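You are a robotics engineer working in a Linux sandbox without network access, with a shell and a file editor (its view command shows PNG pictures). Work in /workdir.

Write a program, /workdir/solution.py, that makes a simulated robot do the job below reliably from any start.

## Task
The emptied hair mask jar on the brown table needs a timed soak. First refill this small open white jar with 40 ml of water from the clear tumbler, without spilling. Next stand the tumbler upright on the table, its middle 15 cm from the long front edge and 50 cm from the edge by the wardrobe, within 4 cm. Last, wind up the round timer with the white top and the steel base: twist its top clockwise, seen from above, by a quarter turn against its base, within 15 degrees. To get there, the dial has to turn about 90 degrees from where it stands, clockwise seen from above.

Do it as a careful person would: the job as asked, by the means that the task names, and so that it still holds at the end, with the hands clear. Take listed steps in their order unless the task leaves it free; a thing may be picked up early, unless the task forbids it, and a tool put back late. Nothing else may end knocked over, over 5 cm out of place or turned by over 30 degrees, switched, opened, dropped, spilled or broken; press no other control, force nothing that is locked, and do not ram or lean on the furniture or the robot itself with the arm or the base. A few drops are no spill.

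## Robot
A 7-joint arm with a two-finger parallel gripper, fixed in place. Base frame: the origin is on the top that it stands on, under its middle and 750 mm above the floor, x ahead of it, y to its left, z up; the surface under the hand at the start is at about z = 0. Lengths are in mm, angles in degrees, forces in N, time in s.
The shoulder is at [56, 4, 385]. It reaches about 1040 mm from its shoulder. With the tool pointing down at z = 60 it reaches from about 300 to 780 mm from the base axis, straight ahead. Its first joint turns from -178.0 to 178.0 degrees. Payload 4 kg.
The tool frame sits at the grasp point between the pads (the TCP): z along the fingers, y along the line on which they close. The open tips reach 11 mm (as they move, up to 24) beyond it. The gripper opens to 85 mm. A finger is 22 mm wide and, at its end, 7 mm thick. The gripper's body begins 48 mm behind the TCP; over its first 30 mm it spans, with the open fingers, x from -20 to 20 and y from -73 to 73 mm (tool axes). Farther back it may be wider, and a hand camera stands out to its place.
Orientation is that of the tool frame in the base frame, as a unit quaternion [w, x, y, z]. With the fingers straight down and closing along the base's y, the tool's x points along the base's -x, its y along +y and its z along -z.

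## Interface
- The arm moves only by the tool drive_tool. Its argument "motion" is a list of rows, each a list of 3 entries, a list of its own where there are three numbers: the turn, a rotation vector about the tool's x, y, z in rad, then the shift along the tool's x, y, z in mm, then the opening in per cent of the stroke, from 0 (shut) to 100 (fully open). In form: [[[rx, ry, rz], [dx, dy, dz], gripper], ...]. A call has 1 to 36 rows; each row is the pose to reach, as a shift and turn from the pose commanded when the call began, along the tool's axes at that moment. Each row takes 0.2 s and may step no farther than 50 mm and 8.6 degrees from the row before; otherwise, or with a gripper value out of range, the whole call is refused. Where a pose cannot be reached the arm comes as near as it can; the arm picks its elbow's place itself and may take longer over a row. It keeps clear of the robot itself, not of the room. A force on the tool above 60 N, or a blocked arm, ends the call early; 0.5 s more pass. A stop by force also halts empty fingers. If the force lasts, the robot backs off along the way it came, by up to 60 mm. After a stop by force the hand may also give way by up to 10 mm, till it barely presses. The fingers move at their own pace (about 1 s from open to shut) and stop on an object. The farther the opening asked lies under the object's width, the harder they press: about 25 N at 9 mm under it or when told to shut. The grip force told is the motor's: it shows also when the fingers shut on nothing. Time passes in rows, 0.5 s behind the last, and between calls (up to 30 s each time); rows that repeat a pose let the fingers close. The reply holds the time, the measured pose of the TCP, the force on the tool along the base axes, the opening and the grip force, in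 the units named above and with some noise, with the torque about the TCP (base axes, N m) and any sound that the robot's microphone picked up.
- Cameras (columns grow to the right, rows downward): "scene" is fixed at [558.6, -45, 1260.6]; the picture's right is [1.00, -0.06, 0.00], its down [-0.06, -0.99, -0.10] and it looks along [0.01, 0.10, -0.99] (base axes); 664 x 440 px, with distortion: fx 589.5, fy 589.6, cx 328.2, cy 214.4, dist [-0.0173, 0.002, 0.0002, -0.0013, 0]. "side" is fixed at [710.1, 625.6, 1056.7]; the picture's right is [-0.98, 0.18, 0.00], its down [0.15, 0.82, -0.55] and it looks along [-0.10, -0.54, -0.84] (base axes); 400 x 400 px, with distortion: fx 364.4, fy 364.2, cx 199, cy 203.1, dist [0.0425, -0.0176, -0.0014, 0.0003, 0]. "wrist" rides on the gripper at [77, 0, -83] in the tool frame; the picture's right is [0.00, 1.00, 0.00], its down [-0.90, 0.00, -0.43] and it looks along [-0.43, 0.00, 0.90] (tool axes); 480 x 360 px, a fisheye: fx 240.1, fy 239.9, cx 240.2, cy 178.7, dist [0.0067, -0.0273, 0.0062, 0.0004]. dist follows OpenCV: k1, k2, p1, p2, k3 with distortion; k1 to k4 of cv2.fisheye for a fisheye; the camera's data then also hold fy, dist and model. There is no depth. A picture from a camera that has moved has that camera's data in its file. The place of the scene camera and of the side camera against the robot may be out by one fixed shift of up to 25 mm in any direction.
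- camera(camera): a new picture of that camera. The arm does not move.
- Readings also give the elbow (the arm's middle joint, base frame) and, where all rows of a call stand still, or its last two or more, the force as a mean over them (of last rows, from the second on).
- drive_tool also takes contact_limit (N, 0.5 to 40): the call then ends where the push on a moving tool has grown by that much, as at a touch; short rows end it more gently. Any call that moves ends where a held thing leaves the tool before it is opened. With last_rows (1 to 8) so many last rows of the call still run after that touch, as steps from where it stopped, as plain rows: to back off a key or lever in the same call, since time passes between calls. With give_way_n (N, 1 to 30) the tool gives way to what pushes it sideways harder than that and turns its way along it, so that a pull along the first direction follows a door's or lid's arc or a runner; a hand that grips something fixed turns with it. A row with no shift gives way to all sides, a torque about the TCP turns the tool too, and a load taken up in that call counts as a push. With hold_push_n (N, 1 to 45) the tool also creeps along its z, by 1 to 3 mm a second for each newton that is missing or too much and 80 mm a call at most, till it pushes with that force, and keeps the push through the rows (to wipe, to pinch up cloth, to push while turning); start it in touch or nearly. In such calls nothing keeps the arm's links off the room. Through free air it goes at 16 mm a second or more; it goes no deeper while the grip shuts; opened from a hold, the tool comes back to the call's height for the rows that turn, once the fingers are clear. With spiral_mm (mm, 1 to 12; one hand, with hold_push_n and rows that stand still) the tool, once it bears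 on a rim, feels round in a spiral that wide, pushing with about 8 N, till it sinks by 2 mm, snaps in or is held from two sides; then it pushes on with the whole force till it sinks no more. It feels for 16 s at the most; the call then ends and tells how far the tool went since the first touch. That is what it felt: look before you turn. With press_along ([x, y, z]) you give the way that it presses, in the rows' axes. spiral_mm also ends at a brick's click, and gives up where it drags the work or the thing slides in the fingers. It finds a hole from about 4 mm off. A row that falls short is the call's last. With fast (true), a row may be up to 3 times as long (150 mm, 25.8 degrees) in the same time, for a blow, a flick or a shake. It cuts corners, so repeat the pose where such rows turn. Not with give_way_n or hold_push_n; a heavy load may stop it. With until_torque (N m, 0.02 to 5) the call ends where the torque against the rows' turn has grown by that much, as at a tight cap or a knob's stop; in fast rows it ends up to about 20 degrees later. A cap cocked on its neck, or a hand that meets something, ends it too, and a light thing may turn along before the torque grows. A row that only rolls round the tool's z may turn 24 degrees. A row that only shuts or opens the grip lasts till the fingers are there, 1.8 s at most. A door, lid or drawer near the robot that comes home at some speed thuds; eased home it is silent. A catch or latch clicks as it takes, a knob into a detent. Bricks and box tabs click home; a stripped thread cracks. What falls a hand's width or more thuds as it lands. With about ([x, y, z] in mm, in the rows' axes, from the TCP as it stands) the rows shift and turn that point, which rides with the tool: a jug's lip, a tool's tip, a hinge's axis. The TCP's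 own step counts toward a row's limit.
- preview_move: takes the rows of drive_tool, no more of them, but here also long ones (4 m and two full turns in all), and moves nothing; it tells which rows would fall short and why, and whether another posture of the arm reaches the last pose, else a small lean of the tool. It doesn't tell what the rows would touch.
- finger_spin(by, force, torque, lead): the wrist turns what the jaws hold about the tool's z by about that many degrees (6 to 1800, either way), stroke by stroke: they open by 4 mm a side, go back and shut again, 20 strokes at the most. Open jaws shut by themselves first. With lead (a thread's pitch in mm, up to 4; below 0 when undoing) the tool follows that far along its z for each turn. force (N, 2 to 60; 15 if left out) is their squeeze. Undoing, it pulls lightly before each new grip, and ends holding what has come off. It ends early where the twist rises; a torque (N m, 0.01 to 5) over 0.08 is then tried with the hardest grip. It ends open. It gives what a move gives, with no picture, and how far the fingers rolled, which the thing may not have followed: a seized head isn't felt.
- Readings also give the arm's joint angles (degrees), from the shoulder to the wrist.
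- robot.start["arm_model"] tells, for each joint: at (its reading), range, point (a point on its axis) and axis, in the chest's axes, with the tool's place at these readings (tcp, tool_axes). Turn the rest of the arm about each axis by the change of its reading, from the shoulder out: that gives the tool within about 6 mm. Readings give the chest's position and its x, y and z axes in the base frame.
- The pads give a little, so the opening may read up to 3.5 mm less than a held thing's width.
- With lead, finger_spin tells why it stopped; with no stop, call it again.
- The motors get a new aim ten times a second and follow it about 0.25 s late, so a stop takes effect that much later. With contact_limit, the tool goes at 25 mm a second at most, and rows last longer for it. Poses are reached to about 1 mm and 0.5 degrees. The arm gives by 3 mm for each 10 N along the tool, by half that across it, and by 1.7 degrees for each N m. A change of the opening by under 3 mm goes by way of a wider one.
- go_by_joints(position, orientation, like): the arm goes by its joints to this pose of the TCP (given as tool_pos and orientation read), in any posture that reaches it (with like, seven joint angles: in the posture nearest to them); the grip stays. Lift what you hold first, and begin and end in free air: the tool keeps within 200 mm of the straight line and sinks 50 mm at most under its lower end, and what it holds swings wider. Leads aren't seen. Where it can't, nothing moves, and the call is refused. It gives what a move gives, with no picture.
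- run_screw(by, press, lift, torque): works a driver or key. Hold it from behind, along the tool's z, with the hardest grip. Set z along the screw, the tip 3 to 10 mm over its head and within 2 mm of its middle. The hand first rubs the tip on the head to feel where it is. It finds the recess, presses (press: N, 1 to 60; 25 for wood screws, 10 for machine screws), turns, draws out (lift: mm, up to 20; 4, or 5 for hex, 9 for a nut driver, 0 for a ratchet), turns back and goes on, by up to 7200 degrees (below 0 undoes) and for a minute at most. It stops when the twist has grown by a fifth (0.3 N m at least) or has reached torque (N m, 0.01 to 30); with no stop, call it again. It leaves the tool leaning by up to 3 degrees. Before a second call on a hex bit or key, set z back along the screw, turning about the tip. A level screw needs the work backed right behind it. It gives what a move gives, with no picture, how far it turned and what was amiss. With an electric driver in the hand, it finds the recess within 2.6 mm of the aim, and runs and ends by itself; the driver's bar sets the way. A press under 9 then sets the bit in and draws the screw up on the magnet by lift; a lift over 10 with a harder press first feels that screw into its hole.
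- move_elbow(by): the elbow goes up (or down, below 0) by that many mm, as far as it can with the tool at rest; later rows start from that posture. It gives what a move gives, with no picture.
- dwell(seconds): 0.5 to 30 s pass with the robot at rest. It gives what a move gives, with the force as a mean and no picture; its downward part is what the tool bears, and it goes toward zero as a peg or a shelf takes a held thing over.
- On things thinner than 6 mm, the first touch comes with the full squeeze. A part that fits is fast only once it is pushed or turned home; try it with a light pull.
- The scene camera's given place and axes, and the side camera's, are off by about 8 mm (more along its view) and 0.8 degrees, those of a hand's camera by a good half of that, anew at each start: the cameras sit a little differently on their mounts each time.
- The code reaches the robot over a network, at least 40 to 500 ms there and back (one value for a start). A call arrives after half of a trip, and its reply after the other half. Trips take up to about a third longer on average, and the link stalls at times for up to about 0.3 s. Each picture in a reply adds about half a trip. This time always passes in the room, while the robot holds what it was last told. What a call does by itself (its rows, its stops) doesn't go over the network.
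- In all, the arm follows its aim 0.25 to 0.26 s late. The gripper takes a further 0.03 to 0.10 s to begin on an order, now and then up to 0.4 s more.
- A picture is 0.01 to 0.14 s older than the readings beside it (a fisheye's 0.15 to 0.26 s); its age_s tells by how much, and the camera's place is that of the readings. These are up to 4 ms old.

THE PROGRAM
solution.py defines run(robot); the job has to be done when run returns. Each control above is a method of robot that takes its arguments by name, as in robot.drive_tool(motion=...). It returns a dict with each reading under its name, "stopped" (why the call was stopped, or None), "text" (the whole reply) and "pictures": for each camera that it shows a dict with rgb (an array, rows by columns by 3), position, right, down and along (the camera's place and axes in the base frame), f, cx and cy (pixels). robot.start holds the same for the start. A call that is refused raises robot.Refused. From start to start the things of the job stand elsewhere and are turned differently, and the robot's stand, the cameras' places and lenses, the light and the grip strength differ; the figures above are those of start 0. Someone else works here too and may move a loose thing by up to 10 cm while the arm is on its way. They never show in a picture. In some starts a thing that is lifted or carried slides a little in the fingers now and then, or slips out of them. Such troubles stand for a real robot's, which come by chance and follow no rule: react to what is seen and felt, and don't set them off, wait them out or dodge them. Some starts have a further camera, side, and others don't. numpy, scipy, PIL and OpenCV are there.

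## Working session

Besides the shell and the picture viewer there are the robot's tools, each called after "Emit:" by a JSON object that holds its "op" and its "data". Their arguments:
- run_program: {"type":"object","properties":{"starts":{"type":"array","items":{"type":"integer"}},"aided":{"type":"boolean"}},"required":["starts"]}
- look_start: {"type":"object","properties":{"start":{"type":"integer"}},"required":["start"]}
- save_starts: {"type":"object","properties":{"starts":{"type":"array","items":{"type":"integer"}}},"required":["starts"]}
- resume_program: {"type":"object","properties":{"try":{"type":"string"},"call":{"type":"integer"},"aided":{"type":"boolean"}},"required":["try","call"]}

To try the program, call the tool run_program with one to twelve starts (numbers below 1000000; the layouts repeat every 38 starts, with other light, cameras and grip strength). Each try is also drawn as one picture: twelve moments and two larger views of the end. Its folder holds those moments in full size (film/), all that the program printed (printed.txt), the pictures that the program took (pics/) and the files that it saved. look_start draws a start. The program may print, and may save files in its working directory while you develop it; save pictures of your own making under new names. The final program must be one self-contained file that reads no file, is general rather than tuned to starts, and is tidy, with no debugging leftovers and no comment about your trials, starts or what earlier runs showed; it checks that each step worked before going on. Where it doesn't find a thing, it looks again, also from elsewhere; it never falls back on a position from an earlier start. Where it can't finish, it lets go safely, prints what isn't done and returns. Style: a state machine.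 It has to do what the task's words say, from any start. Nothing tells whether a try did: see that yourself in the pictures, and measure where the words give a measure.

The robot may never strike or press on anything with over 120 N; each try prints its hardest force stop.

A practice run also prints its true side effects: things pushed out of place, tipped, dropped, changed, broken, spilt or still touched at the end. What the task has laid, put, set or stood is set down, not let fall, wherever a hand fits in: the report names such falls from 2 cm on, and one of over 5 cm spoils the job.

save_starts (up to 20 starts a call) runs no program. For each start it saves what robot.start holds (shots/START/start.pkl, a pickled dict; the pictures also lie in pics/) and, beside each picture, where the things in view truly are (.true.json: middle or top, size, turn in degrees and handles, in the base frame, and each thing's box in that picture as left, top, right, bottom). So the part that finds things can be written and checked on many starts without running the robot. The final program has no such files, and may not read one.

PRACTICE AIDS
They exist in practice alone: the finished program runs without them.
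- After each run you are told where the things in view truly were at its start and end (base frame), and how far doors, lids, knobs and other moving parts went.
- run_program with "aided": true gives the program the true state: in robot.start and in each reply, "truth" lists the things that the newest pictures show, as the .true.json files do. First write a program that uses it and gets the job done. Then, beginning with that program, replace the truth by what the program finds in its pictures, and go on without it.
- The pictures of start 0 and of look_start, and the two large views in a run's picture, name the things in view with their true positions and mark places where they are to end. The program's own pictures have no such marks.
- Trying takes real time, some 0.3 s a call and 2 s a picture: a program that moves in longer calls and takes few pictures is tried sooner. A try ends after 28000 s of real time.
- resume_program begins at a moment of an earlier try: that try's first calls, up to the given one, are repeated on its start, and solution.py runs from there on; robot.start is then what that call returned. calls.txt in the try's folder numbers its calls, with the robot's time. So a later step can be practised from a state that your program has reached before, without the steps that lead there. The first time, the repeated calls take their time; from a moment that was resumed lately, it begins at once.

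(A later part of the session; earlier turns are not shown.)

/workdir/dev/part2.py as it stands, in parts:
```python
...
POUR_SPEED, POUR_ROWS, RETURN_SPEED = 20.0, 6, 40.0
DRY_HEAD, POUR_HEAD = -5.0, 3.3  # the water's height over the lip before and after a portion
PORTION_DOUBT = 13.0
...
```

```bash
cd /workdir; cat dev/devwrap.py dev/variants.py dev/sm.py dev/d.py dev/tq.py
```

```text
# ---- development wrapper
import time as _time, sys as _sys, pickle as _pk
np.set_printoptions(precision=1,suppress=True,linewidth=200)
_T={}; _D=[]; _J=[None]; FALLBACK=False; PUDDLE=True; WEIGH=0
_search=search
def search(*a,**k):
    r=_search(*a,**k); print('   fit',_sys._getframe(1).f_code.co_name,r[0],round(r[1],2)); return r
class _Log:
    def __init__(s,robot): s._r=robot; s.start=robot.start; s.Refused=robot.Refused; s.n=0; s.note(robot.start)
    def note(s,r):
        for x in r.get('truth',[]): _T[x['name']]=x
    def __getattr__(s,name):
        f=getattr(s._r,name)
        def g(**k):
            r=f(**k); s.n+=1; s.note(r)
            fr=_sys._getframe(1); ch=[]
            while fr and fr.f_code.co_name!='run': ch.append(fr.f_code.co_name); fr=fr.f_back
            if name=='camera':
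                j=_J[0]; p=dict(r['pictures']['wrist']); del p['rgb']
                _D.append(dict(n=s.n,ch=ch[::-1],pic=p,truth={k:dict(v) for k,v in _T.items() if k in('tumbler','hair mask jar','dial','kitchen timer')},shift=j.camera_shift,hold=j.hold and (j.hold.rim,j.hold.axes),tumbler=j.tumbler,jar=j.jar,dial=j.dial,width=j.arm.reading['gripper_width']))
                _pk.dump(_D,open('meta.pkl','wb'))
                print(s.n,'PIC',len(_D),ch[-1],*[(x['name'][:4],*map(int,x['centre']),x.get('tilt',x.get('now'))) for x in r.get('truth',[]) if x['name'] in('tumbler','hair mask jar','dial')])
            elif 'picture' not in ch:
                ex=[l[:90] for l in r['text'].split('\n') if l.split(':')[0] not in('clock','tool_pos','orientation','ft_force','mean force','ft_torque','gripper_width','finger_force','joint angles','elbow','chest position','chest axes',"joints allow a turn about the tool's z of")]
                print(s.n,'/'.join(ch[::-1][:3]),f"t={r.get('clock')}",r.get('tool_pos'),'F',r.get('mean force',r.get('ft_force')),'w',r.get('gripper_width'),r.get('finger_force'),'q',[round(q) for q in r.get('joint angles',[])],*(['!!']+ex if ex else []))
            return r
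        return g
def _guard(fn,name,dz,tol):
    f=globals()[fn]
    def g(*a):
        r=f(*a)
        if name not in _T: return r
        if r is None and _sys._getframe(1).f_code.co_name in ('pour',)+(('things_stayed',) if fn=='find_jar' else ()): return r
        t=np.array(_T[name]['centre']); t[2]=0 if dz is None else t[2]+dz
        if r is None or np.linalg.norm(r-t)>tol:
            print('MISS',fn,r,t)
            if FALLBACK: return t
        return r
    globals()[fn]=g
_guard('find_tumbler','tumbler',None,12); _guard('find_jar','hair mask jar',None,12); _guard('find_jar_mouth','hair mask jar',None,6); _guard('find_dial','dial',-12,25)
_wi=Hold.water_in
def water_in(self,view):
    v=_wi(self,view); print('WATER',v)
    if FALLBACK and _T and _J[0].portions==0 and (v is None or abs(v-87)>12): print('MISS water'); return 87.
    return v
Hold.water_in=water_in
def _weigh(j):
    if WEIGH: print('WEIGHT',[round(j.arm.weigh(30),3) for _ in range(WEIGH)])
_gj=Job.gauge_jar
def gauge_jar(self):
    if self.portions==0: _weigh(self)
    n=_gj(self)
    if REFILL not in self.to_do: _weigh(self)
    return n
Job.gauge_jar=gauge_jar
_pt=Job.place_tumbler
def place_tumbler(self):
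    h=self.arm.heading; n=_pt(self)
    if not PUDDLE: return n
    self.arm.move(at_height(self.jar-95*ahead(h),125),pointing(h,65)); puddle(self); return n
def puddle(self):
    v=self.look(); s=find_jar_mouth(v,self.jar)
    if s is not None: print('PUDDLE jar',water_in_jar(v,s))
Job.place_tumbler=place_tumbler
def _say(fn,tag):
    f=globals()[fn]
    def g(*a):
        r=f(*a)
        if _sys._getframe(1).f_code.co_name!='puddle': print(tag,r if r is None else round(r,1))
        return r
    globals()[fn]=g
_say('water_in_jar','JAR'); _say('find_pointer','TIMER'); _say('find_scale_turn','TIMER')
_ro=Job.route
def route(self,*a):
    r=_ro(self,*a)
    if len(r)>1: print('route:',[l[0] for l in r])
    return r
Job.route=route
_si=Hold.seen_in
def seen_in(self,v):
    r=_si(self,v)
    if r is not None and r is not self and self.outline is not None: print('JAR slid(%.0f,%.1f)'%(np.linalg.norm(r.rim-self.rim),Rotation.from_matrix(self.axes.T@r.axes).as_euler('xyz',degrees=True)[1]))
    return r
Hold.seen_in=seen_in
def run(robot):
    _J[0]=j=Job(_Log(robot)); j.run(); print('goal',j.goal,'front',j.front_edge,'side',j.side); print(' '*3000)
import sys,pickle
# usage: variants.py "start:code" ... ; "*:code" for all
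V={}; A=''
for a in sys.argv[1:]:
    i,c=a.split(':',1)
    if i=='*': A=c; continue
    for i in i.split(','): V[tuple(pickle.load(open(f'/workdir/shots/{i}/start.pkl','rb'))['tool_pos'])]=c
src=''.join(open(f'/workdir/dev/{f}.py').read() for f in('part1','part2','devwrap'))+A+'\n'
if V: src+=f'''
_V={V!r}
_run=run
def run(robot):
    k=min(_V,key=lambda k:np.linalg.norm(np.array(k)-robot.start['tool_pos']))
    if np.linalg.norm(np.array(k)-robot.start['tool_pos'])<2: print('VARIANT',_V[k]); exec(_V[k],globals())
    _run(robot)
'''
open('/workdir/solution.py','w').write(src)
import sys,re,glob,numpy as np
for d in sorted(glob.glob(f'/workdir/runs/{sys.argv[1]}_start*'),key=lambda d:int(d.split('start')[-1])):
    t=open(d+'/printed.txt').read(); L=t.split('\n')
    W=[np.mean(eval(x)) for x in re.findall(r'WEIGHT (.*)',t)]
    print(d.split('/')[-1],'V0',[x[:4] for x in re.findall(r'WATER (\S+)',t)],'jar',' '.join(re.findall(r'JAR (\S+)',t)),[x[:4] for x in re.findall(r'PUDDLE jar (\S+)',t)],*(['W',round(W[0],2),round((W[0]-W[-1])/.00981,1)] if W else []),'wound',*re.findall(r'wound by (\S+)',t),'('+' '.join(re.findall(r'TIMER (\S+)',t))+')','t',re.findall(r' t=(\d+)',t)[-1:],re.findall(r'side (\S+)\n',t))
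    for l in L:
        if re.match(r'MISS|[a-z_]+: |Not done|Traceback',l) or ('!!' in l and 'set_down' not in l and 'wind_timer/drive' not in l): print('     ',l[:230])
import sys; sys.path.insert(0,'/workdir/dev')
import json,glob,pickle,cv2,numpy as np
from part1 import *
import part1
np.set_printoptions(precision=2,suppress=True,linewidth=200)
def pic(f):
    if not f.startswith('/'): f='/workdir/runs/'+f
    f=f.replace('.png','')
    d=json.load(open(f+'.json')); d=d.get('camera',d) if isinstance(d.get('camera'),dict) else d
    d['rgb']=cv2.imread(f+'.png')[:,:,::-1].copy(); return d
def pics(run): return [f for f in sorted(glob.glob(f'/workdir/runs/{run}/pics/*_wrist.png'))]
def draw(v,sets,box=(0,0,480,360),sc=2):
    x0,y0,x1,y1=box
    im=cv2.resize(v.picture['rgb'][y0:y1,x0:x1,::-1].copy(),None,fx=sc,fy=sc,interpolation=cv2.INTER_CUBIC)
    for P,col in sets:
        for u,w in v.pixels(np.asarray(P,float)).reshape(-1,2): cv2.circle(im,(int(round((u-x0+.5)*sc-.5)),int(round((w-y0+.5)*sc-.5))),1,col,-1)
    return im
def save(ims,cols,f='/workdir/pics/m.png'):
    ims=list(ims)
    while len(ims)%cols: ims.append(ims[0]*0)
    cv2.imwrite(f,np.vstack([np.hstack(ims[k:k+cols]) for k in range(0,len(ims),cols)]))
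def data(pat):
    for d in sorted(glob.glob(f'/workdir/runs/{pat}'),key=lambda d:(d.split('/')[-1][:3],int(d.split('start')[-1]))):
        try: M=pickle.load(open(d+'/meta.pkl','rb'))
        except FileNotFoundError: continue
        P=pics(d.split('/')[-1])[1:]; sh=M[-1]['shift']
        for i,(m,f) in enumerate(zip(M,P)):
            m['run']=d.split('/')[-1]; m['f']=f; m['i']=i+1; m['shift']=sh; m['state']='puddle' if 'puddle' in m['ch'] else m['ch'][0]
            T=m['truth']; m['T']={k[:3]:np.array(v['centre']) for k,v in T.items()}
            yield m
def view(m): return View(pic(m['f']),m['shift'])
def crop(v,P,sets=(),r=60,sc=3,text=''):
    u,w=v.pixels(np.asarray(P,float)).astype(int); w=np.clip(w,r,360-r); u=np.clip(u,r,480-r)
    im=draw(v,sets,(u-r,w-r,u+r,w+r),sc); cv2.putText(im,text,(3,14),0,.5,(0,255,255),1); return im
# true-peak and best-false-peak qualities of the finders
from d import *
import itertools
_s=part1.search; R=[]; TP=[None]
def S(score,g,steps,seeds=6):
    r=_s(score,g,steps,seeds)
    if len(g)>200 and TP[0] is not None:
        t,v=TP[0]; k=np.linalg.norm(v.pixels(g)-v.pixels(t),axis=1)>25*240/np.linalg.norm(t-v.eye)
        f=_s(score,g[k],steps,seeds); ok=f[0] is not None and np.linalg.norm(v.pixels(f[0])-v.pixels(t))>10
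        R.append((r[1],f[1] if ok else 0))
    return r
part1.search=S
which=sys.argv[2].split(',')
for run,ms in itertools.groupby(data(sys.argv[1]),lambda m:m['run']):
    O={}
    def t(name,f,v,tp,*a):
        if name not in which: return
        TP[0]=(tp,v); R.clear(); r=f(v,*a)
        O.setdefault(name,[]).append(f"{100*R[0][0]:.0f}/{100*R[0][1]:.0f}"+('NONE' if r is None else f'ERR{apart(r,tp):.0f}' if apart(r,tp)>(12 if name=='dial' else 7) else '')+(f'={water_in_jar(v,r):.1f}' if name=='mouth' and r is not None else ''))
    for m in ms:
        v=view(m); T=m['T']; over=m['state']=='find_things' or m['i']==2
        if over:
            t('tum',find_tumbler,v,at_height(T['tum'],92.5)); t('jar',find_jar,v,at_height(T['hai'],0)); t('dial',find_dial,v,T['dia']-12*UP,at_height(T['hai'],0))
        elif 'tumbler_stayed' in m['ch']: t('near',find_tumbler,v,at_height(T['tum'],92.5),m['tumbler'])
        elif m['state'] in('gauge_jar','puddle') and v.tool_axes[2,2]<-.7: t('mouth',find_jar_mouth,v,at_height(T['hai'],49.5),m['jar'])
    print(run,*[k+' '+' '.join(x) for k,x in O.items()],sep=' | ')
```

```bash
cd /workdir/dev; sed -i 's/DRY_HEAD, POUR_HEAD = -5.0, 3.3/DRY_HEAD, POUR_HEAD = -5.0, 4.2/' part2.py; sed -i "s/'tumbler_stayed' in/'things_stayed' in/" tq.py; python variants.py "*:WEIGH=2"; python -c "import ast;ast.parse(open('/workdir/solution.py').read())"
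```

```text
(no output)
```

Emit:
{"op": "run_program", "data": {"starts": [2,3,6,13,14,15,16,17,18,19,20,21], "aided": true}}

```text
start 2: the program ran to its end; ended at 306 s after 87 calls; force stops 0; side effects: none; picture: runs/008_start2/film.png
truly, at the start (base frame, mm): tumbler middle [470.0, 70.0, 46.0], turned 0.0 degrees; hair mask jar middle [522.0, -20.0, 25.0], turned -4.0 degrees; table front strip top [510.0, -22.0, 0.0], turned 0.0 degrees; dial middle [770.0, -10.0, 103.0], turned to 0.0 degrees (shut 0.0, open 355.0)
truly, at the end (base frame, mm): tumbler middle [387.0, 3.0, 46.0], turned -34.0 degrees; hair mask jar middle [522.0, -20.0, 25.0], turned -4.0 degrees; table front strip top [510.0, -22.0, 0.0], turned 0.0 degrees; dial middle [772.0, -10.0, 103.0], turned to 90.6 degrees (shut 0.0, open 355.0); kitchen timer middle [772.0, -10.0, 72.0], turned -1.0 degrees; folded hand towel middle [770.0, -10.0, 27.0], turned 0.0 degrees
truly, parts that move: dial turns from 0 (shut) to 355 (open) degrees: 0 at the start, 0 to 93.1 on the way, 90.6 at the end; trinket box lid turns from 0 (shut) to 105 (open) degrees: -0 at the start, -0 to -0 on the way, -0 at the end; card wallet flap turns from 0 (shut) to 170 (open) degrees: -0 at the start, -0 to -0 on the way, -0 at the end; sticker booklet cover turns from 0 (shut) to 180 (open) degrees: -0 at the start, -0 to -0 on the way, -0 at the end; radio tuning knob turns from 0 (shut) to 270 (open) degrees: 0 at the start, 0 to 0 on the way, 0 at the end; radio volume knob turns from 0 (shut) to 270 (open) degrees: 0 at the start, 0 to 0 on the way, 0 at the end; orange hair clip jaw turns from 0 (shut) to 26 (open) degrees: -0 at the start, -0 to -0 on the way, -0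 at the end; right arm of the glasses turns from 0 (shut) to 78 (open) degrees: -0 at the start, -0 to -0 on the way, -0 at the end

start 3: the program ran to its end; ended at 281 s after 85 calls; force stops 0; side effects: none; picture: runs/008_start3/film.png
truly, at the start (base frame, mm): tumbler middle [556.0, -37.0, 46.0], turned 127.0 degrees; hair mask jar middle [537.0, 92.0, 25.0], turned 156.0 degrees; table front strip top [510.0, 28.0, 0.0], turned 0.0 degrees; dial middle [770.0, 40.0, 103.0], turned to 0.0 degrees (shut 0.0, open 355.0); kitchen timer middle [770.0, 40.0, 72.0], turned 0.0 degrees
truly, at the end (base frame, mm): tumbler middle [386.0, 55.0, 46.0], turned 160.0 degrees; hair mask jar middle [537.0, 92.0, 25.0], turned 156.0 degrees; table front strip top [510.0, 28.0, 0.0], turned 0.0 degrees; dial middle [772.0, 37.0, 103.0], turned to 92.1 degrees (shut 0.0, open 355.0); kitchen timer middle [772.0, 37.0, 72.0], turned 1.0 degrees; folded hand towel middle [770.0, 40.0, 27.0], turned 0.0 degrees
truly, parts that move: dial turns from 0 (shut) to 355 (open) degrees: 0 at the start, 0 to 94.1 on the way, 92.1 at the end; trinket box lid turns from 0 (shut) to 105 (open) degrees: -0 at the start, -0 to -0 on the way, -0 at the end; card wallet flap turns from 0 (shut) to 170 (open) degrees: -0 at the start, -0 to -0 on the way, -0 at the end; sticker booklet cover turns from 0 (shut) to 180 (open) degrees: -0 at the start, -0 to -0 on the way, -0 at the end; radio tuning knob turns from 0 (shut) to 270 (open) degrees: 0 at the start, 0 to 0 on the way, 0 at the end; radio volume knob turns from 0 (shut) to 270 (open) degrees: 0 at the start, 0 to 0 on the way, 0 at the end; orange hair clip jaw turns from 0 (shut) to 26 (open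) degrees: -0 at the start, -0 to -0 on the way, -0 at the end; pin box lid turns from 0 (shut) to 115 (open) degrees: -0 at the start, -0 to -0 on the way, -0 at the end

start 6: the program ran to its end; ended at 316 s after 103 calls; force stops 0; side effects: none; picture: runs/008_start6/film.png
truly, at the start (base frame, mm): tumbler middle [457.0, 18.0, 46.0], turned 175.0 degrees; hair mask jar middle [561.0, -32.0, 25.0], turned -143.0 degrees; table front strip top [510.0, -22.0, 0.0], turned 0.0 degrees; dial middle [770.0, -10.0, 103.0], turned to 0.0 degrees (shut 0.0, open 355.0)
truly, at the end (base frame, mm): tumbler middle [387.0, 2.0, 46.0], turned 164.0 degrees; hair mask jar middle [561.0, -32.0, 25.0], turned -143.0 degrees; table front strip top [510.0, -22.0, 0.0], turned 0.0 degrees; dial middle [771.0, -8.0, 103.0], turned to 87.0 degrees (shut 0.0, open 355.0); kitchen timer middle [771.0, -8.0, 72.0], turned -4.0 degrees; folded hand towel middle [770.0, -10.0, 27.0], turned 0.0 degrees
truly, parts that move: dial turns from 0 (shut) to 355 (open) degrees: 0 at the start, 0 to 88.8 on the way, 87 at the end; trinket box lid turns from 0 (shut) to 105 (open) degrees: -0 at the start, -0 to -0 on the way, -0 at the end; card wallet flap turns from 0 (shut) to 170 (open) degrees: -0 at the start, -0 to -0 on the way, -0 at the end; sticker booklet cover turns from 0 (shut) to 180 (open) degrees: -0 at the start, -0 to -0 on the way, -0 at the end; radio tuning knob turns from 0 (shut) to 270 (open) degrees: 0 at the start, 0 to 0 on the way, 0 at the end; radio volume knob turns from 0 (shut) to 270 (open) degrees: 0 at the start, 0 to 0 on the way, 0 at the end; orange hair clip jaw turns from 0 (shut) to 26 (open) degrees: -0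 at the start, -0 to -0 on the way, -0 at the end; pin box lid turns from 0 (shut) to 115 (open) degrees: -0 at the start, -0 to -0 on the way, -0 at the end

start 13: the program ran to its end; ended at 286 s after 87 calls; force stops 0; side effects: none; picture: runs/008_start13/film.png
truly, at the start (base frame, mm): tumbler middle [567.0, 66.0, 46.0], turned 164.0 degrees; hair mask jar middle [561.0, -46.0, 25.0], turned 9.0 degrees; table front strip top [510.0, -22.0, 0.0], turned 0.0 degrees; dial middle [770.0, -10.0, 103.0], turned to 0.0 degrees (shut 0.0, open 355.0); kitchen timer middle [770.0, -10.0, 72.0], turned 0.0 degrees; folded hand towel middle [770.0, -10.0, 27.0], turned 0.0 degrees; charging plug middle [405.0, 174.0, 3.0], turned -129.0 degrees
truly, at the end (base frame, mm): tumbler middle [388.0, -1.0, 46.0], turned 135.0 degrees; hair mask jar middle [561.0, -46.0, 25.0], turned 9.0 degrees; table front strip top [510.0, -22.0, 0.0], turned 0.0 degrees; dial middle [772.0, -11.0, 103.0], turned to 87.7 degrees (shut 0.0, open 355.0); kitchen timer middle [772.0, -11.0, 72.0], turned -4.0 degrees; folded hand towel middle [770.0, -10.0, 27.0], turned 0.0 degrees
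truly, parts that move: dial turns from 0 (shut) to 355 (open) degrees: 0 at the start, 0 to 89.3 on the way, 87.7 at the end; trinket box lid turns from 0 (shut) to 105 (open) degrees: -0 at the start, -0 to -0 on the way, -0 at the end; card wallet flap turns from 0 (shut) to 170 (open) degrees: -0 at the start, -0 to -0 on the way, -0 at the end; sticker booklet cover turns from 0 (shut) to 180 (open) degrees: -0 at the start, -0 to -0 on the way, -0 at the end; radio tuning knob turns from 0 (shut) to 270 (open) degrees: 0 at the start, 0 to 0 on the way, 0 at the end; radio volume knob turns from 0 (shut) to 270 (open) degrees: 0 at the start, 0 to 0 on the way, 0 at the end; orange hair clip jaw turns from 0 (shut) to 26 (open) degrees: -0 at the start, -0 to -0 on the way, -0 at the end; right arm of the glasses turns from 0 (shut) to 78 (open) degrees: -0 at the start, -0 to -0 on the way, -0 at the end

start 14: the program ran to its end; ended at 468 s after 159 calls; force stops 0; side effects: none; picture: runs/008_start14/film.png
truly, at the start (base frame, mm): tumbler middle [452.0, 9.0, 46.0], turned 111.0 degrees; hair mask jar middle [563.0, 36.0, 25.0], turned -85.0 degrees; table front strip top [510.0, -22.0, 0.0], turned 0.0 degrees; dial middle [770.0, -10.0, 103.0], turned to 0.0 degrees (shut 0.0, open 355.0); card wallet flap middle [480.0, 497.0, 119.0], turned to -0.0 degrees (shut 0.0, open 170.0); trinket box lid middle [436.0, 543.0, 154.0], turned to -0.0 degrees (shut 0.0, open 105.0); card wallet middle [480.0, 497.0, 112.0], turned 54.0 degrees; trinket box middle [436.0, 543.0, 127.0], turned 54.0 degrees; sticker booklet cover middle [457.0, 529.0, 108.0], turned to -0.0 degrees (shut 0.0, open 180.0); sticker booklet middle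 [457.0, 529.0, 106.0], turned 54.0 degrees; radio tuning knob middle [455.0, 431.0, 27.0], turned to 0.0 degrees (shut 0.0, open 270.0); charging cable middle [523.0, 351.0, 12.0]; radio volume knob middle [474.0, 457.0, 27.0], turned to 0.0 degrees (shut 0.0, open 270.0); charging plug middle [405.0, 174.0, 3.0], turned -129.0 degrees; hand towel middle [458.0, 560.0, 89.0], its own corners [[560.0, 594.0, 85.0], [451.0, 455.0, 81.0], [470.0, 447.0, 93.0], [572.0, 568.0, 65.0]], 20% lying open; phone middle [297.0, 246.0, 5.0], turned -129.0 degrees
truly, at the end (base frame, mm): tumbler middle [382.0, -1.0, 46.0], turned 116.0 degrees; hair mask jar middle [563.0, 36.0, 25.0], turned -85.0 degrees; table front strip top [510.0, -22.0, 0.0], turned 0.0 degrees; dial middle [771.0, -10.0, 103.0], turned to 91.0 degrees (shut 0.0, open 355.0); kitchen timer middle [771.0, -10.0, 72.0], turned 0.0 degrees; folded hand towel middle [770.0, -10.0, 27.0], turned 0.0 degrees; charging plug middle [405.0, 174.0, 3.0], turned -129.0 degrees; dressing comb middle [728.0, 220.0, 3.0], turned 71.0 degrees; orange hair clip jaw middle [687.0, 289.0, 8.0], turned to -0.0 degrees (shut 0.0, open 26.0); orange hair clip middle [685.0, 288.0, 1.0], turned 29.0 degrees
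truly, parts that move: dial turns from 0 (shut) to 355 (open) degrees: 0 at the start, 0 to 92.8 on the way, 91 at the end; card wallet flap turns from 0 (shut) to 170 (open) degrees: -0 at the start, -0 to -0 on the way, -0 at the end; trinket box lid turns from 0 (shut) to 105 (open) degrees: -0 at the start, -0 to -0 on the way, -0 at the end; sticker booklet cover turns from 0 (shut) to 180 (open) degrees: -0 at the start, -0 to -0 on the way, -0 at the end; radio tuning knob turns from 0 (shut) to 270 (open) degrees: 0 at the start, 0 to 0 on the way, 0 at the end; radio volume knob turns from 0 (shut) to 270 (open) degrees: 0 at the start, 0 to 0 on the way, 0 at the end; orange hair clip jaw turns from 0 (shut) to 26 (open) degrees: -0 at the start, -0 to -0 on the way, -0 at the end; pin box lid turns from 0 (shut) to 115 (open) degrees: -0 at the start, -0 to -0 on the way, -0 at the end

start 15: the program ran to its end; ended at 309 s after 87 calls; force stops 0; side effects: none; picture: runs/008_start15/film.png
truly, at the start (base frame, mm): tumbler middle [471.0, 32.0, 46.0], turned 63.0 degrees; hair mask jar middle [596.0, -57.0, 25.0], turned -97.0 degrees; table front strip top [510.0, -22.0, 0.0], turned 0.0 degrees; dial middle [770.0, -10.0, 103.0], turned to 0.0 degrees (shut 0.0, open 355.0)
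truly, at the end (base frame, mm): tumbler middle [384.0, 2.0, 46.0], turned 41.0 degrees; hair mask jar middle [596.0, -57.0, 25.0], turned -97.0 degrees; table front strip top [510.0, -22.0, 0.0], turned 0.0 degrees; dial middle [771.0, -10.0, 103.0], turned to 90.3 degrees (shut 0.0, open 355.0); kitchen timer middle [771.0, -10.0, 72.0], turned -1.0 degrees; folded hand towel middle [770.0, -10.0, 27.0], turned 0.0 degrees
truly, parts that move: dial turns from 0 (shut) to 355 (open) degrees: 0 at the start, 0 to 92.2 on the way, 90.3 at the end; trinket box lid turns from 0 (shut) to 105 (open) degrees: -0 at the start, -0 to -0 on the way, -0 at the end; card wallet flap turns from 0 (shut) to 170 (open) degrees: -0 at the start, -0 to -0 on the way, -0 at the end; sticker booklet cover turns from 0 (shut) to 180 (open) degrees: -0 at the start, -0 to -0 on the way, -0 at the end; radio tuning knob turns from 0 (shut) to 270 (open) degrees: 0 at the start, 0 to 0 on the way, 0 at the end; radio volume knob turns from 0 (shut) to 270 (open) degrees: 0 at the start, 0 to 0 on the way, 0 at the end; orange hair clip jaw turns from 0 (shut) to 26 (open) degrees: -0 at the start, -0 to -0 on the way, -0 at the end; pin box lid turns from 0 (shut) to 115 (open) degrees: -0 at the start, -0 to -0 on the way, -0 at the end

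start 16: the program ran to its end; ended at 474 s after 161 calls; force stops 0; side effects: none; picture: runs/008_start16/film.png
truly, at the start (base frame, mm): tumbler middle [410.0, 10.0, 46.0], turned -77.0 degrees; hair mask jar middle [522.0, -32.0, 25.0], turned 114.0 degrees; table front strip top [460.0, -22.0, 0.0], turned 0.0 degrees; dial middle [720.0, -10.0, 103.0], turned to 0.0 degrees (shut 0.0, open 355.0)
truly, at the end (base frame, mm): tumbler middle [336.0, 1.0, 46.0], turned -120.0 degrees; hair mask jar middle [522.0, -32.0, 25.0], turned 114.0 degrees; table front strip top [460.0, -22.0, 0.0], turned 0.0 degrees; dial middle [721.0, -9.0, 103.0], turned to 89.8 degrees (shut 0.0, open 355.0); kitchen timer middle [721.0, -9.0, 72.0], turned -1.0 degrees; folded hand towel middle [720.0, -10.0, 27.0], turned 0.0 degrees; dressing comb middle [678.0, 220.0, 3.0], turned 71.0 degrees; orange hair clip jaw middle [637.0, 289.0, 8.0], turned to -0.0 degrees (shut 0.0, open 26.0); charging plug middle [355.0, 174.0, 3.0], turned -129.0 degrees; orange hair clip middle [635.0, 288.0, 1.0], turned 29.0 degrees; hair band middle [802.0, 225.0, 2.0]
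truly, parts that move: dial turns from 0 (shut) to 355 (open) degrees: 0 at the start, 0 to 92.5 on the way, 89.8 at the end; trinket box lid turns from 0 (shut) to 105 (open) degrees: -0 at the start, -0 to -0 on the way, -0 at the end; card wallet flap turns from 0 (shut) to 170 (open) degrees: -0 at the start, -0 to -0 on the way, -0 at the end; sticker booklet cover turns from 0 (shut) to 180 (open) degrees: -0 at the start, -0 to -0 on the way, -0 at the end; radio tuning knob turns from 0 (shut) to 270 (open) degrees: 0 at the start, 0 to 0 on the way, 0 at the end; radio volume knob turns from 0 (shut) to 270 (open) degrees: 0 at the start, 0 to 0 on the way, 0 at the end; orange hair clip jaw turns from 0 (shut) to 26 (open) degrees: -0 at the start, -0 to -0 on the way, -0 at the end; right arm of the glasses turns from 0 (shut) to 78 (open) degrees: -0 at the start, -0 to -0 on the way, -0 at the end

start 17: the program ran to its end; ended at 332 s after 95 calls; force stops 0; side effects: none; picture: runs/008_start17/film.png
truly, at the start (base frame, mm): tumbler middle [499.0, 98.0, 46.0], turned -166.0 degrees; hair mask jar middle [556.0, -31.0, 25.0], turned -4.0 degrees; table front strip top [510.0, 28.0, 0.0], turned 0.0 degrees; dial middle [770.0, 40.0, 103.0], turned to 0.0 degrees (shut 0.0, open 355.0); charging plug middle [405.0, 224.0, 3.0], turned -129.0 degrees; kitchen timer middle [770.0, 40.0, 72.0], turned 0.0 degrees; folded hand towel middle [770.0, 40.0, 27.0], turned 0.0 degrees; charging cable middle [523.0, 401.0, 12.0]; orange hair clip jaw middle [687.0, 339.0, 8.0], turned to -0.0 degrees (shut 0.0, open 26.0); dressing comb middle [728.0, 270.0, 3.0], turned 71.0 degrees; orange hair clip middle [685.0, 338.0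, 1.0], turned 29.0 degrees; phone middle [297.0, 296.0, 5.0], turned -129.0 degrees
truly, at the end (base frame, mm): tumbler middle [377.0, 57.0, 46.0], turned 170.0 degrees; hair mask jar middle [556.0, -31.0, 25.0], turned -4.0 degrees; table front strip top [510.0, 28.0, 0.0], turned 0.0 degrees; dial middle [771.0, 40.0, 103.0], turned to 90.3 degrees (shut 0.0, open 355.0); kitchen timer middle [771.0, 40.0, 72.0], turned -1.0 degrees; folded hand towel middle [770.0, 40.0, 27.0], turned 0.0 degrees
truly, parts that move: dial turns from 0 (shut) to 355 (open) degrees: 0 at the start, 0 to 92.5 on the way, 90.3 at the end; orange hair clip jaw turns from 0 (shut) to 26 (open) degrees: -0 at the start, -0 to -0 on the way, -0 at the end; trinket box lid turns from 0 (shut) to 105 (open) degrees: -0 at the start, -0 to -0 on the way, -0 at the end; card wallet flap turns from 0 (shut) to 170 (open) degrees: -0 at the start, -0 to -0 on the way, -0 at the end; sticker booklet cover turns from 0 (shut) to 180 (open) degrees: -0 at the start, -0 to -0 on the way, -0 at the end; radio tuning knob turns from 0 (shut) to 270 (open) degrees: 0 at the start, 0 to 0 on the way, 0 at the end; radio volume knob turns from 0 (shut) to 270 (open) degrees: 0 at the start, 0 to 0 on the way, 0 at the end; right arm of the glasses turns from 0 (shut) to 78 (open) degrees: -0 at the start, -0 to -0 on the way, -0 at the end

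start 18: the program ran to its end; ended at 305 s after 87 calls; force stops 0; side effects: none; picture: runs/008_start18/film.png
truly, at the start (base frame, mm): tumbler middle [470.0, 70.0, 46.0], turned 0.0 degrees; hair mask jar middle [544.0, -38.0, 25.0], turned 57.0 degrees; table front strip top [510.0, -22.0, 0.0], turned 0.0 degrees; dial middle [770.0, -10.0, 103.0], turned to 0.0 degrees (shut 0.0, open 355.0)
truly, at the end (base frame, mm): tumbler middle [384.0, 0.0, 46.0], turned -36.0 degrees; hair mask jar middle [544.0, -38.0, 25.0], turned 57.0 degrees; table front strip top [510.0, -22.0, 0.0], turned 0.0 degrees; dial middle [770.0, -9.0, 103.0], turned to 88.3 degrees (shut 0.0, open 355.0); kitchen timer middle [770.0, -9.0, 72.0], turned -3.0 degrees; folded hand towel middle [770.0, -10.0, 27.0], turned 0.0 degrees
truly, parts that move: dial turns from 0 (shut) to 355 (open) degrees: 0 at the start, 0 to 90.1 on the way, 88.3 at the end; trinket box lid turns from 0 (shut) to 105 (open) degrees: -0 at the start, -0 to -0 on the way, -0 at the end; card wallet flap turns from 0 (shut) to 170 (open) degrees: -0 at the start, -0 to -0 on the way, -0 at the end; sticker booklet cover turns from 0 (shut) to 180 (open) degrees: -0 at the start, -0 to -0 on the way, -0 at the end; radio tuning knob turns from 0 (shut) to 270 (open) degrees: 0 at the start, 0 to 0 on the way, 0 at the end; radio volume knob turns from 0 (shut) to 270 (open) degrees: 0 at the start, 0 to 0 on the way, 0 at the end; orange hair clip jaw turns from 0 (shut) to 26 (open) degrees: -0 at the start, -0 to -0 on the way, -0 at the end; pin box lid turns from 0 (shut) to 115 (open) degrees: -0 at the start, -0 to -0 on the way, -0 at the end

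start 19: the program ran to its end; ended at 282 s after 87 calls; force stops 0; side effects: none; picture: runs/008_start19/film.png
truly, at the start (base frame, mm): tumbler middle [470.0, 70.0, 46.0], turned 0.0 degrees; hair mask jar middle [518.0, -48.0, 25.0], turned -73.0 degrees; table front strip top [510.0, -22.0, 0.0], turned 0.0 degrees; dial middle [770.0, -10.0, 103.0], turned to 0.0 degrees (shut 0.0, open 355.0); trinket box lid middle [436.0, 543.0, 154.0], turned to -0.0 degrees (shut 0.0, open 105.0); card wallet flap middle [480.0, 497.0, 119.0], turned to -0.0 degrees (shut 0.0, open 170.0); card wallet middle [480.0, 497.0, 112.0], turned 54.0 degrees; trinket box middle [436.0, 543.0, 127.0], turned 54.0 degrees; sticker booklet cover middle [457.0, 529.0, 108.0], turned to -0.0 degrees (shut 0.0, open 180.0); sticker booklet middle [457.0, 529.0, 106.0], turned 54.0 degrees; radio tuning knob middle [455.0, 431.0, 27.0], turned to 0.0 degrees (shut 0.0, open 270.0); hand towel middle [458.0, 560.0, 89.0], its own corners [[560.0, 594.0, 85.0], [451.0, 455.0, 81.0], [470.0, 447.0, 93.0], [572.0, 568.0, 65.0]], 20% lying open; radio volume knob middle [474.0, 457.0, 27.0], turned to 0.0 degrees (shut 0.0, open 270.0); charging cable middle [523.0, 351.0, 12.0]; radio middle [450.0, 533.0, 37.0], turned 55.0 degrees; phone middle [297.0, 246.0, 5.0], turned -129.0 degrees
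truly, at the end (base frame, mm): tumbler middle [389.0, 1.0, 46.0], turned -30.0 degrees; hair mask jar middle [518.0, -48.0, 25.0], turned -73.0 degrees; table front strip top [510.0, -22.0, 0.0], turned 0.0 degrees; dial middle [771.0, -10.0, 103.0], turned to 90.6 degrees (shut 0.0, open 355.0); kitchen timer middle [771.0, -10.0, 72.0], turned -1.0 degrees; folded hand towel middle [770.0, -10.0, 27.0], turned 0.0 degrees
truly, parts that move: dial turns from 0 (shut) to 355 (open) degrees: 0 at the start, 0 to 92.2 on the way, 90.6 at the end; trinket box lid turns from 0 (shut) to 105 (open) degrees: -0 at the start, -0 to -0 on the way, -0 at the end; card wallet flap turns from 0 (shut) to 170 (open) degrees: -0 at the start, -0 to -0 on the way, -0 at the end; sticker booklet cover turns from 0 (shut) to 180 (open) degrees: -0 at the start, -0 to -0 on the way, -0 at the end; radio tuning knob turns from 0 (shut) to 270 (open) degrees: 0 at the start, 0 to 0 on the way, 0 at the end; radio volume knob turns from 0 (shut) to 270 (open) degrees: 0 at the start, 0 to 0 on the way, 0 at the end; orange hair clip jaw turns from 0 (shut) to 26 (open) degrees: -0 at the start, -0 to -0 on the way, -0 at the end; pin box lid turns from 0 (shut) to 115 (open) degrees: -0 at the start, -0 to -0 on the way, -0 at the end

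start 20: the program ran to its end; ended at 323 s after 87 calls; force stops 0; side effects: none; picture: runs/008_start20/film.png
truly, at the start (base frame, mm): tumbler middle [523.0, 113.0, 46.0], turned -70.0 degrees; hair mask jar middle [509.0, -6.0, 25.0], turned 48.0 degrees; table front strip top [510.0, 28.0, 0.0], turned 0.0 degrees; dial middle [770.0, 40.0, 103.0], turned to 0.0 degrees (shut 0.0, open 355.0)
truly, at the end (base frame, mm): tumbler middle [386.0, 51.0, 46.0], turned -101.0 degrees; hair mask jar middle [509.0, -6.0, 25.0], turned 48.0 degrees; table front strip top [510.0, 28.0, 0.0], turned 0.0 degrees; dial middle [771.0, 40.0, 103.0], turned to 88.8 degrees (shut 0.0, open 355.0); kitchen timer middle [771.0, 40.0, 72.0], turned -2.0 degrees; folded hand towel middle [770.0, 40.0, 27.0], turned 0.0 degrees
truly, parts that move: dial turns from 0 (shut) to 355 (open) degrees: 0 at the start, 0 to 90.9 on the way, 88.8 at the end; trinket box lid turns from 0 (shut) to 105 (open) degrees: -0 at the start, -0 to -0 on the way, -0 at the end; card wallet flap turns from 0 (shut) to 170 (open) degrees: -0 at the start, -0 to -0 on the way, -0 at the end; sticker booklet cover turns from 0 (shut) to 180 (open) degrees: -0 at the start, -0 to -0 on the way, -0 at the end; radio tuning knob turns from 0 (shut) to 270 (open) degrees: 0 at the start, 0 to 0 on the way, 0 at the end; radio volume knob turns from 0 (shut) to 270 (open) degrees: 0 at the start, 0 to 0 on the way, 0 at the end; orange hair clip jaw turns from 0 (shut) to 26 (open) degrees: -0 at the start, -0 to -0 on the way, -0 at the end; right arm of the glasses turns from 0 (shut) to 78 (open) degrees: -0 at the start, -0 to -0 on the way, -0 at the end

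start 21: the program ran to its end; ended at 318 s after 87 calls; force stops 0; side effects: none; picture: runs/008_start21/film.png
truly, at the start (base frame, mm): tumbler middle [459.0, 33.0, 46.0], turned -54.0 degrees; hair mask jar middle [599.0, -1.0, 25.0], turned -173.0 degrees; table front strip top [510.0, 28.0, 0.0], turned 0.0 degrees; dial middle [770.0, 40.0, 103.0], turned to 0.0 degrees (shut 0.0, open 355.0)
truly, at the end (base frame, mm): tumbler middle [388.0, 52.0, 46.0], turned -59.0 degrees; hair mask jar middle [599.0, -1.0, 25.0], turned -173.0 degrees; table front strip top [510.0, 28.0, 0.0], turned 0.0 degrees; dial middle [770.0, 42.0, 103.0], turned to 88.7 degrees (shut 0.0, open 355.0); kitchen timer middle [770.0, 42.0, 72.0], turned -3.0 degrees; folded hand towel middle [770.0, 40.0, 27.0], turned 0.0 degrees
truly, parts that move: dial turns from 0 (shut) to 355 (open) degrees: 0 at the start, 0 to 91.1 on the way, 88.7 at the end; trinket box lid turns from 0 (shut) to 105 (open) degrees: -0 at the start, -0 to -0 on the way, -0 at the end; card wallet flap turns from 0 (shut) to 170 (open) degrees: -0 at the start, -0 to -0 on the way, -0 at the end; sticker booklet cover turns from 0 (shut) to 180 (open) degrees: -0 at the start, -0 to -0 on the way, -0 at the end; radio tuning knob turns from 0 (shut) to 270 (open) degrees: 0 at the start, 0 to 0 on the way, 0 at the end; radio volume knob turns from 0 (shut) to 270 (open) degrees: 0 at the start, 0 to 0 on the way, 0 at the end; orange hair clip jaw turns from 0 (shut) to 26 (open) degrees: -0 at the start, -0 to -0 on the way, -0 at the end; pin box lid turns from 0 (shut) to 115 (open) degrees: -0 at the start, -0 to -0 on the way, -0 at the end
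```

```bash
cd /workdir; python dev/sm.py 008; cd dev; python tq.py '008*' tum,jar,dial,near,mouth | cut -c1-400
```

```text
008_start2 V0 ['86.2'] jar 0.0 26.0 40.2 slid(3,-2.3) ['37.9'] W 3.4 37.7 wound 91 (94.0 271.0 268.0) t ['304'] ['-1']
008_start3 V0 ['88.4'] jar 0.0 24.0 39.6 ['39.9'] W 3.46 40.3 wound 92 (93.0 271.0 270.0) t ['280'] ['1']
008_start6 V0 ['90.9'] jar 0.0 slid(1,-2.3) 22.6 28.6 34.7 39.6 ['37.6'] W 3.4 35.2 wound 83 (91.0 272.0 264.0) t ['314'] ['-1']
008_start13 V0 ['85.7'] jar 0.0 25.2 40.8 ['38.4'] W 3.44 41.8 wound 86 (92.0 272.0 266.0) t ['284'] ['-1']
008_start14 V0 ['84.1'] jar 0.0 slid(3,-6.4) 0.0 21.7 slid(1,-6.1) 35.0 slid(15,0.8) 34.4 37.6 slid(4,1.3) ['37.0'] W 3.46 47.4 wound 91 (93.0 271.0 269.0) t ['466'] ['1']
      gauge_jar: the tumbler has slid too far in the fingers
      grasp_tumbler: the tumbler didn't come up with the hand
008_start15 V0 ['86.6'] jar 0.0 26.3 40.2 ['39.6'] W 3.46 42.8 wound 91 (93.0 271.0 269.0) t ['307'] ['-1']
008_start16 V0 ['87.5'] jar slid(3,0.3) 0.0 27.8 slid(2,-5.7) 27.5 slid(2,-3.0) slid(1,-3.1) 28.4 27.8 slid(1,-2.9) 28.4 30.1 37.0 41.7 slid(2,2.7) ['39.3'] W 3.45 45.4 wound 90 (93.0 271.0 268.0) t ['472'] ['-1']
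      gauge_jar: the tumbler has slid too far in the fingers
      MISS find_tumbler None [336.   1.   0.]
      MISS find_tumbler None [336.   1.   0.]
008_start17 V0 ['89.7'] jar 0.0 25.5 37.3 42.5 ['37.9'] W 3.45 45.9 wound 91 (93.0 270.0 268.0) t ['329'] ['-1']
008_start18 V0 ['87.6'] jar 0.0 24.9 39.9 ['37.0'] W 3.42 39.8 wound 87 (91.0 270.0 266.0) t ['303'] ['-1']
008_start19 V0 ['85.3'] jar 0.0 28.1 39.4 ['38.7'] W 3.44 43.8 wound 91 (94.0 272.0 269.0) t ['280'] ['-1']
008_start20 V0 ['83.4'] jar 0.0 30.1 40.2 ['38.1'] W 3.44 41.3 wound 90 (93.0 271.0 268.0) t ['321'] ['-1']
008_start21 V0 ['86.7'] jar slid(1,1.0) 0.0 22.3 39.9 ['37.0'] W 3.42 43.8 wound 89 (93.0 271.0 267.0) t ['316'] ['-1']
008_start2 | tum 62/32 56/33 58/32 | jar 82/34 82/35 82/31 | dial 90/53 91/54 90/53 | near 72/23 55/24 75/23 | mouth 88/27=0.0 72/25=26.0 71/28=40.2 80/23=37.9
008_start3 | tum 47/27 49/27 50/25 | jar 75/31 75/29 74/27 | dial 89/54 89/54 90/54 | near 52/25 48/31 64/24 | mouth 52/24=0.0 61/23=24.0 61/23=39.6 66/26=39.9
008_start6 | tum 61/26 55/29 57/29 | jar 78/37 78/26 78/23 | dial 92/53 92/53 91/53 | near 70/28 65/27 75/20 | mouth 84/23=0.0 78/18=22.6 75/20=28.6 74/24=34.7 75/19=39.6 78/14=37.6
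008_start13 | tum 58/26 45/26 48/27 | jar 73/36 73/30 74/29 | dial 90/53 90/53 90/53 | near 51/24 45/28 72/23 | mouth 75/24=0.0 75/21=25.2 71/22=40.8 76/14=38.5
008_start14 | tum 64/26 55/34 58/27 62/27 60/26 | jar 80/40 80/35 68/25 66/24 66/24 | dial 92/53 91/51 92/51 91/51 92/51 | near 69/21 61/31 69/26 54/36 69/25 56/36 70/23 | mouth 68/24=0.0 64/24=0.0 64/24=21.7 61/24=35.0 70/24=34.4 74/24=37.6 70/28=37.0
008_start15 | tum 63/29 58/28 60/28 | jar 74/39 75/37 76/34 | dial 93/53 93/53 93/53 | near 76/23 77/28 81/21 | mouth 89/22=0.0 80/20=26.3 82/23=40.2 82/17=39.6
008_start16 | tum 60/30 51/27 27/27NONE 59/28 26/26NONE 59/28 | jar 78/43 66/31 66/30 49/25NONE 66/31 50/26NONE | dial 91/54 91/52 91/53 91/52 91/53 90/53 | near 79/23 71/29 59/26 59/30 76/20 | mouth 82/25=0.0 78/21=27.8 70/22=27.5 70/22=28.4 79/23=27.8 75/22=28.4 73/24=30.1 73/22=37.0 71/24=41.7 75/12=39.4
008_start17 | tum 58/29 54/30 54/29 | jar 78/35 78/35 78/34 | dial 92/54 92/54 92/54 | near 65/21 54/24 76/21 | mouth 83/30=0.0 77/22=25.5 75/26=37.3 77/23=42.5 74/11=37.9
008_start18 | tum 59/31 56/30 55/31 | jar 79/30 79/33 78/30 | dial 92/53 93/53 92/53 | near 68/26 47/28 77/22 | mouth 84/26=0.0 85/25=24.9 87/26=39.9 78/11=37.0
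008_start19 | tum 60/29 53/31 55/30 | jar 77/35 77/34 77/32 | dial 91/53 91/54 91/53 | near 72/20 49/30 76/19 | mouth 84/22=0.0 82/25=28.1 81/22=39.4 80/19=38.8
008_start20 | tum 63/28 60/27 61/28 | jar 81/38 81/34 80/29 | dial 93/55 93/54 93/55 | near 72/26 63/25 79/21 | mouth 89/25=0.0 83/25=30.1 82/25=40.2 84/20=38.2
008_start21 | tum 59/27 53/27 53/27 | jar 79/38 78/26 78/27 | dial 90/54 89/54 90/54 | near 74/21 69/23 74/20 | mouth 75/22=0.0 72/21=22.3 70/24=39.9 70/12=37.0
```

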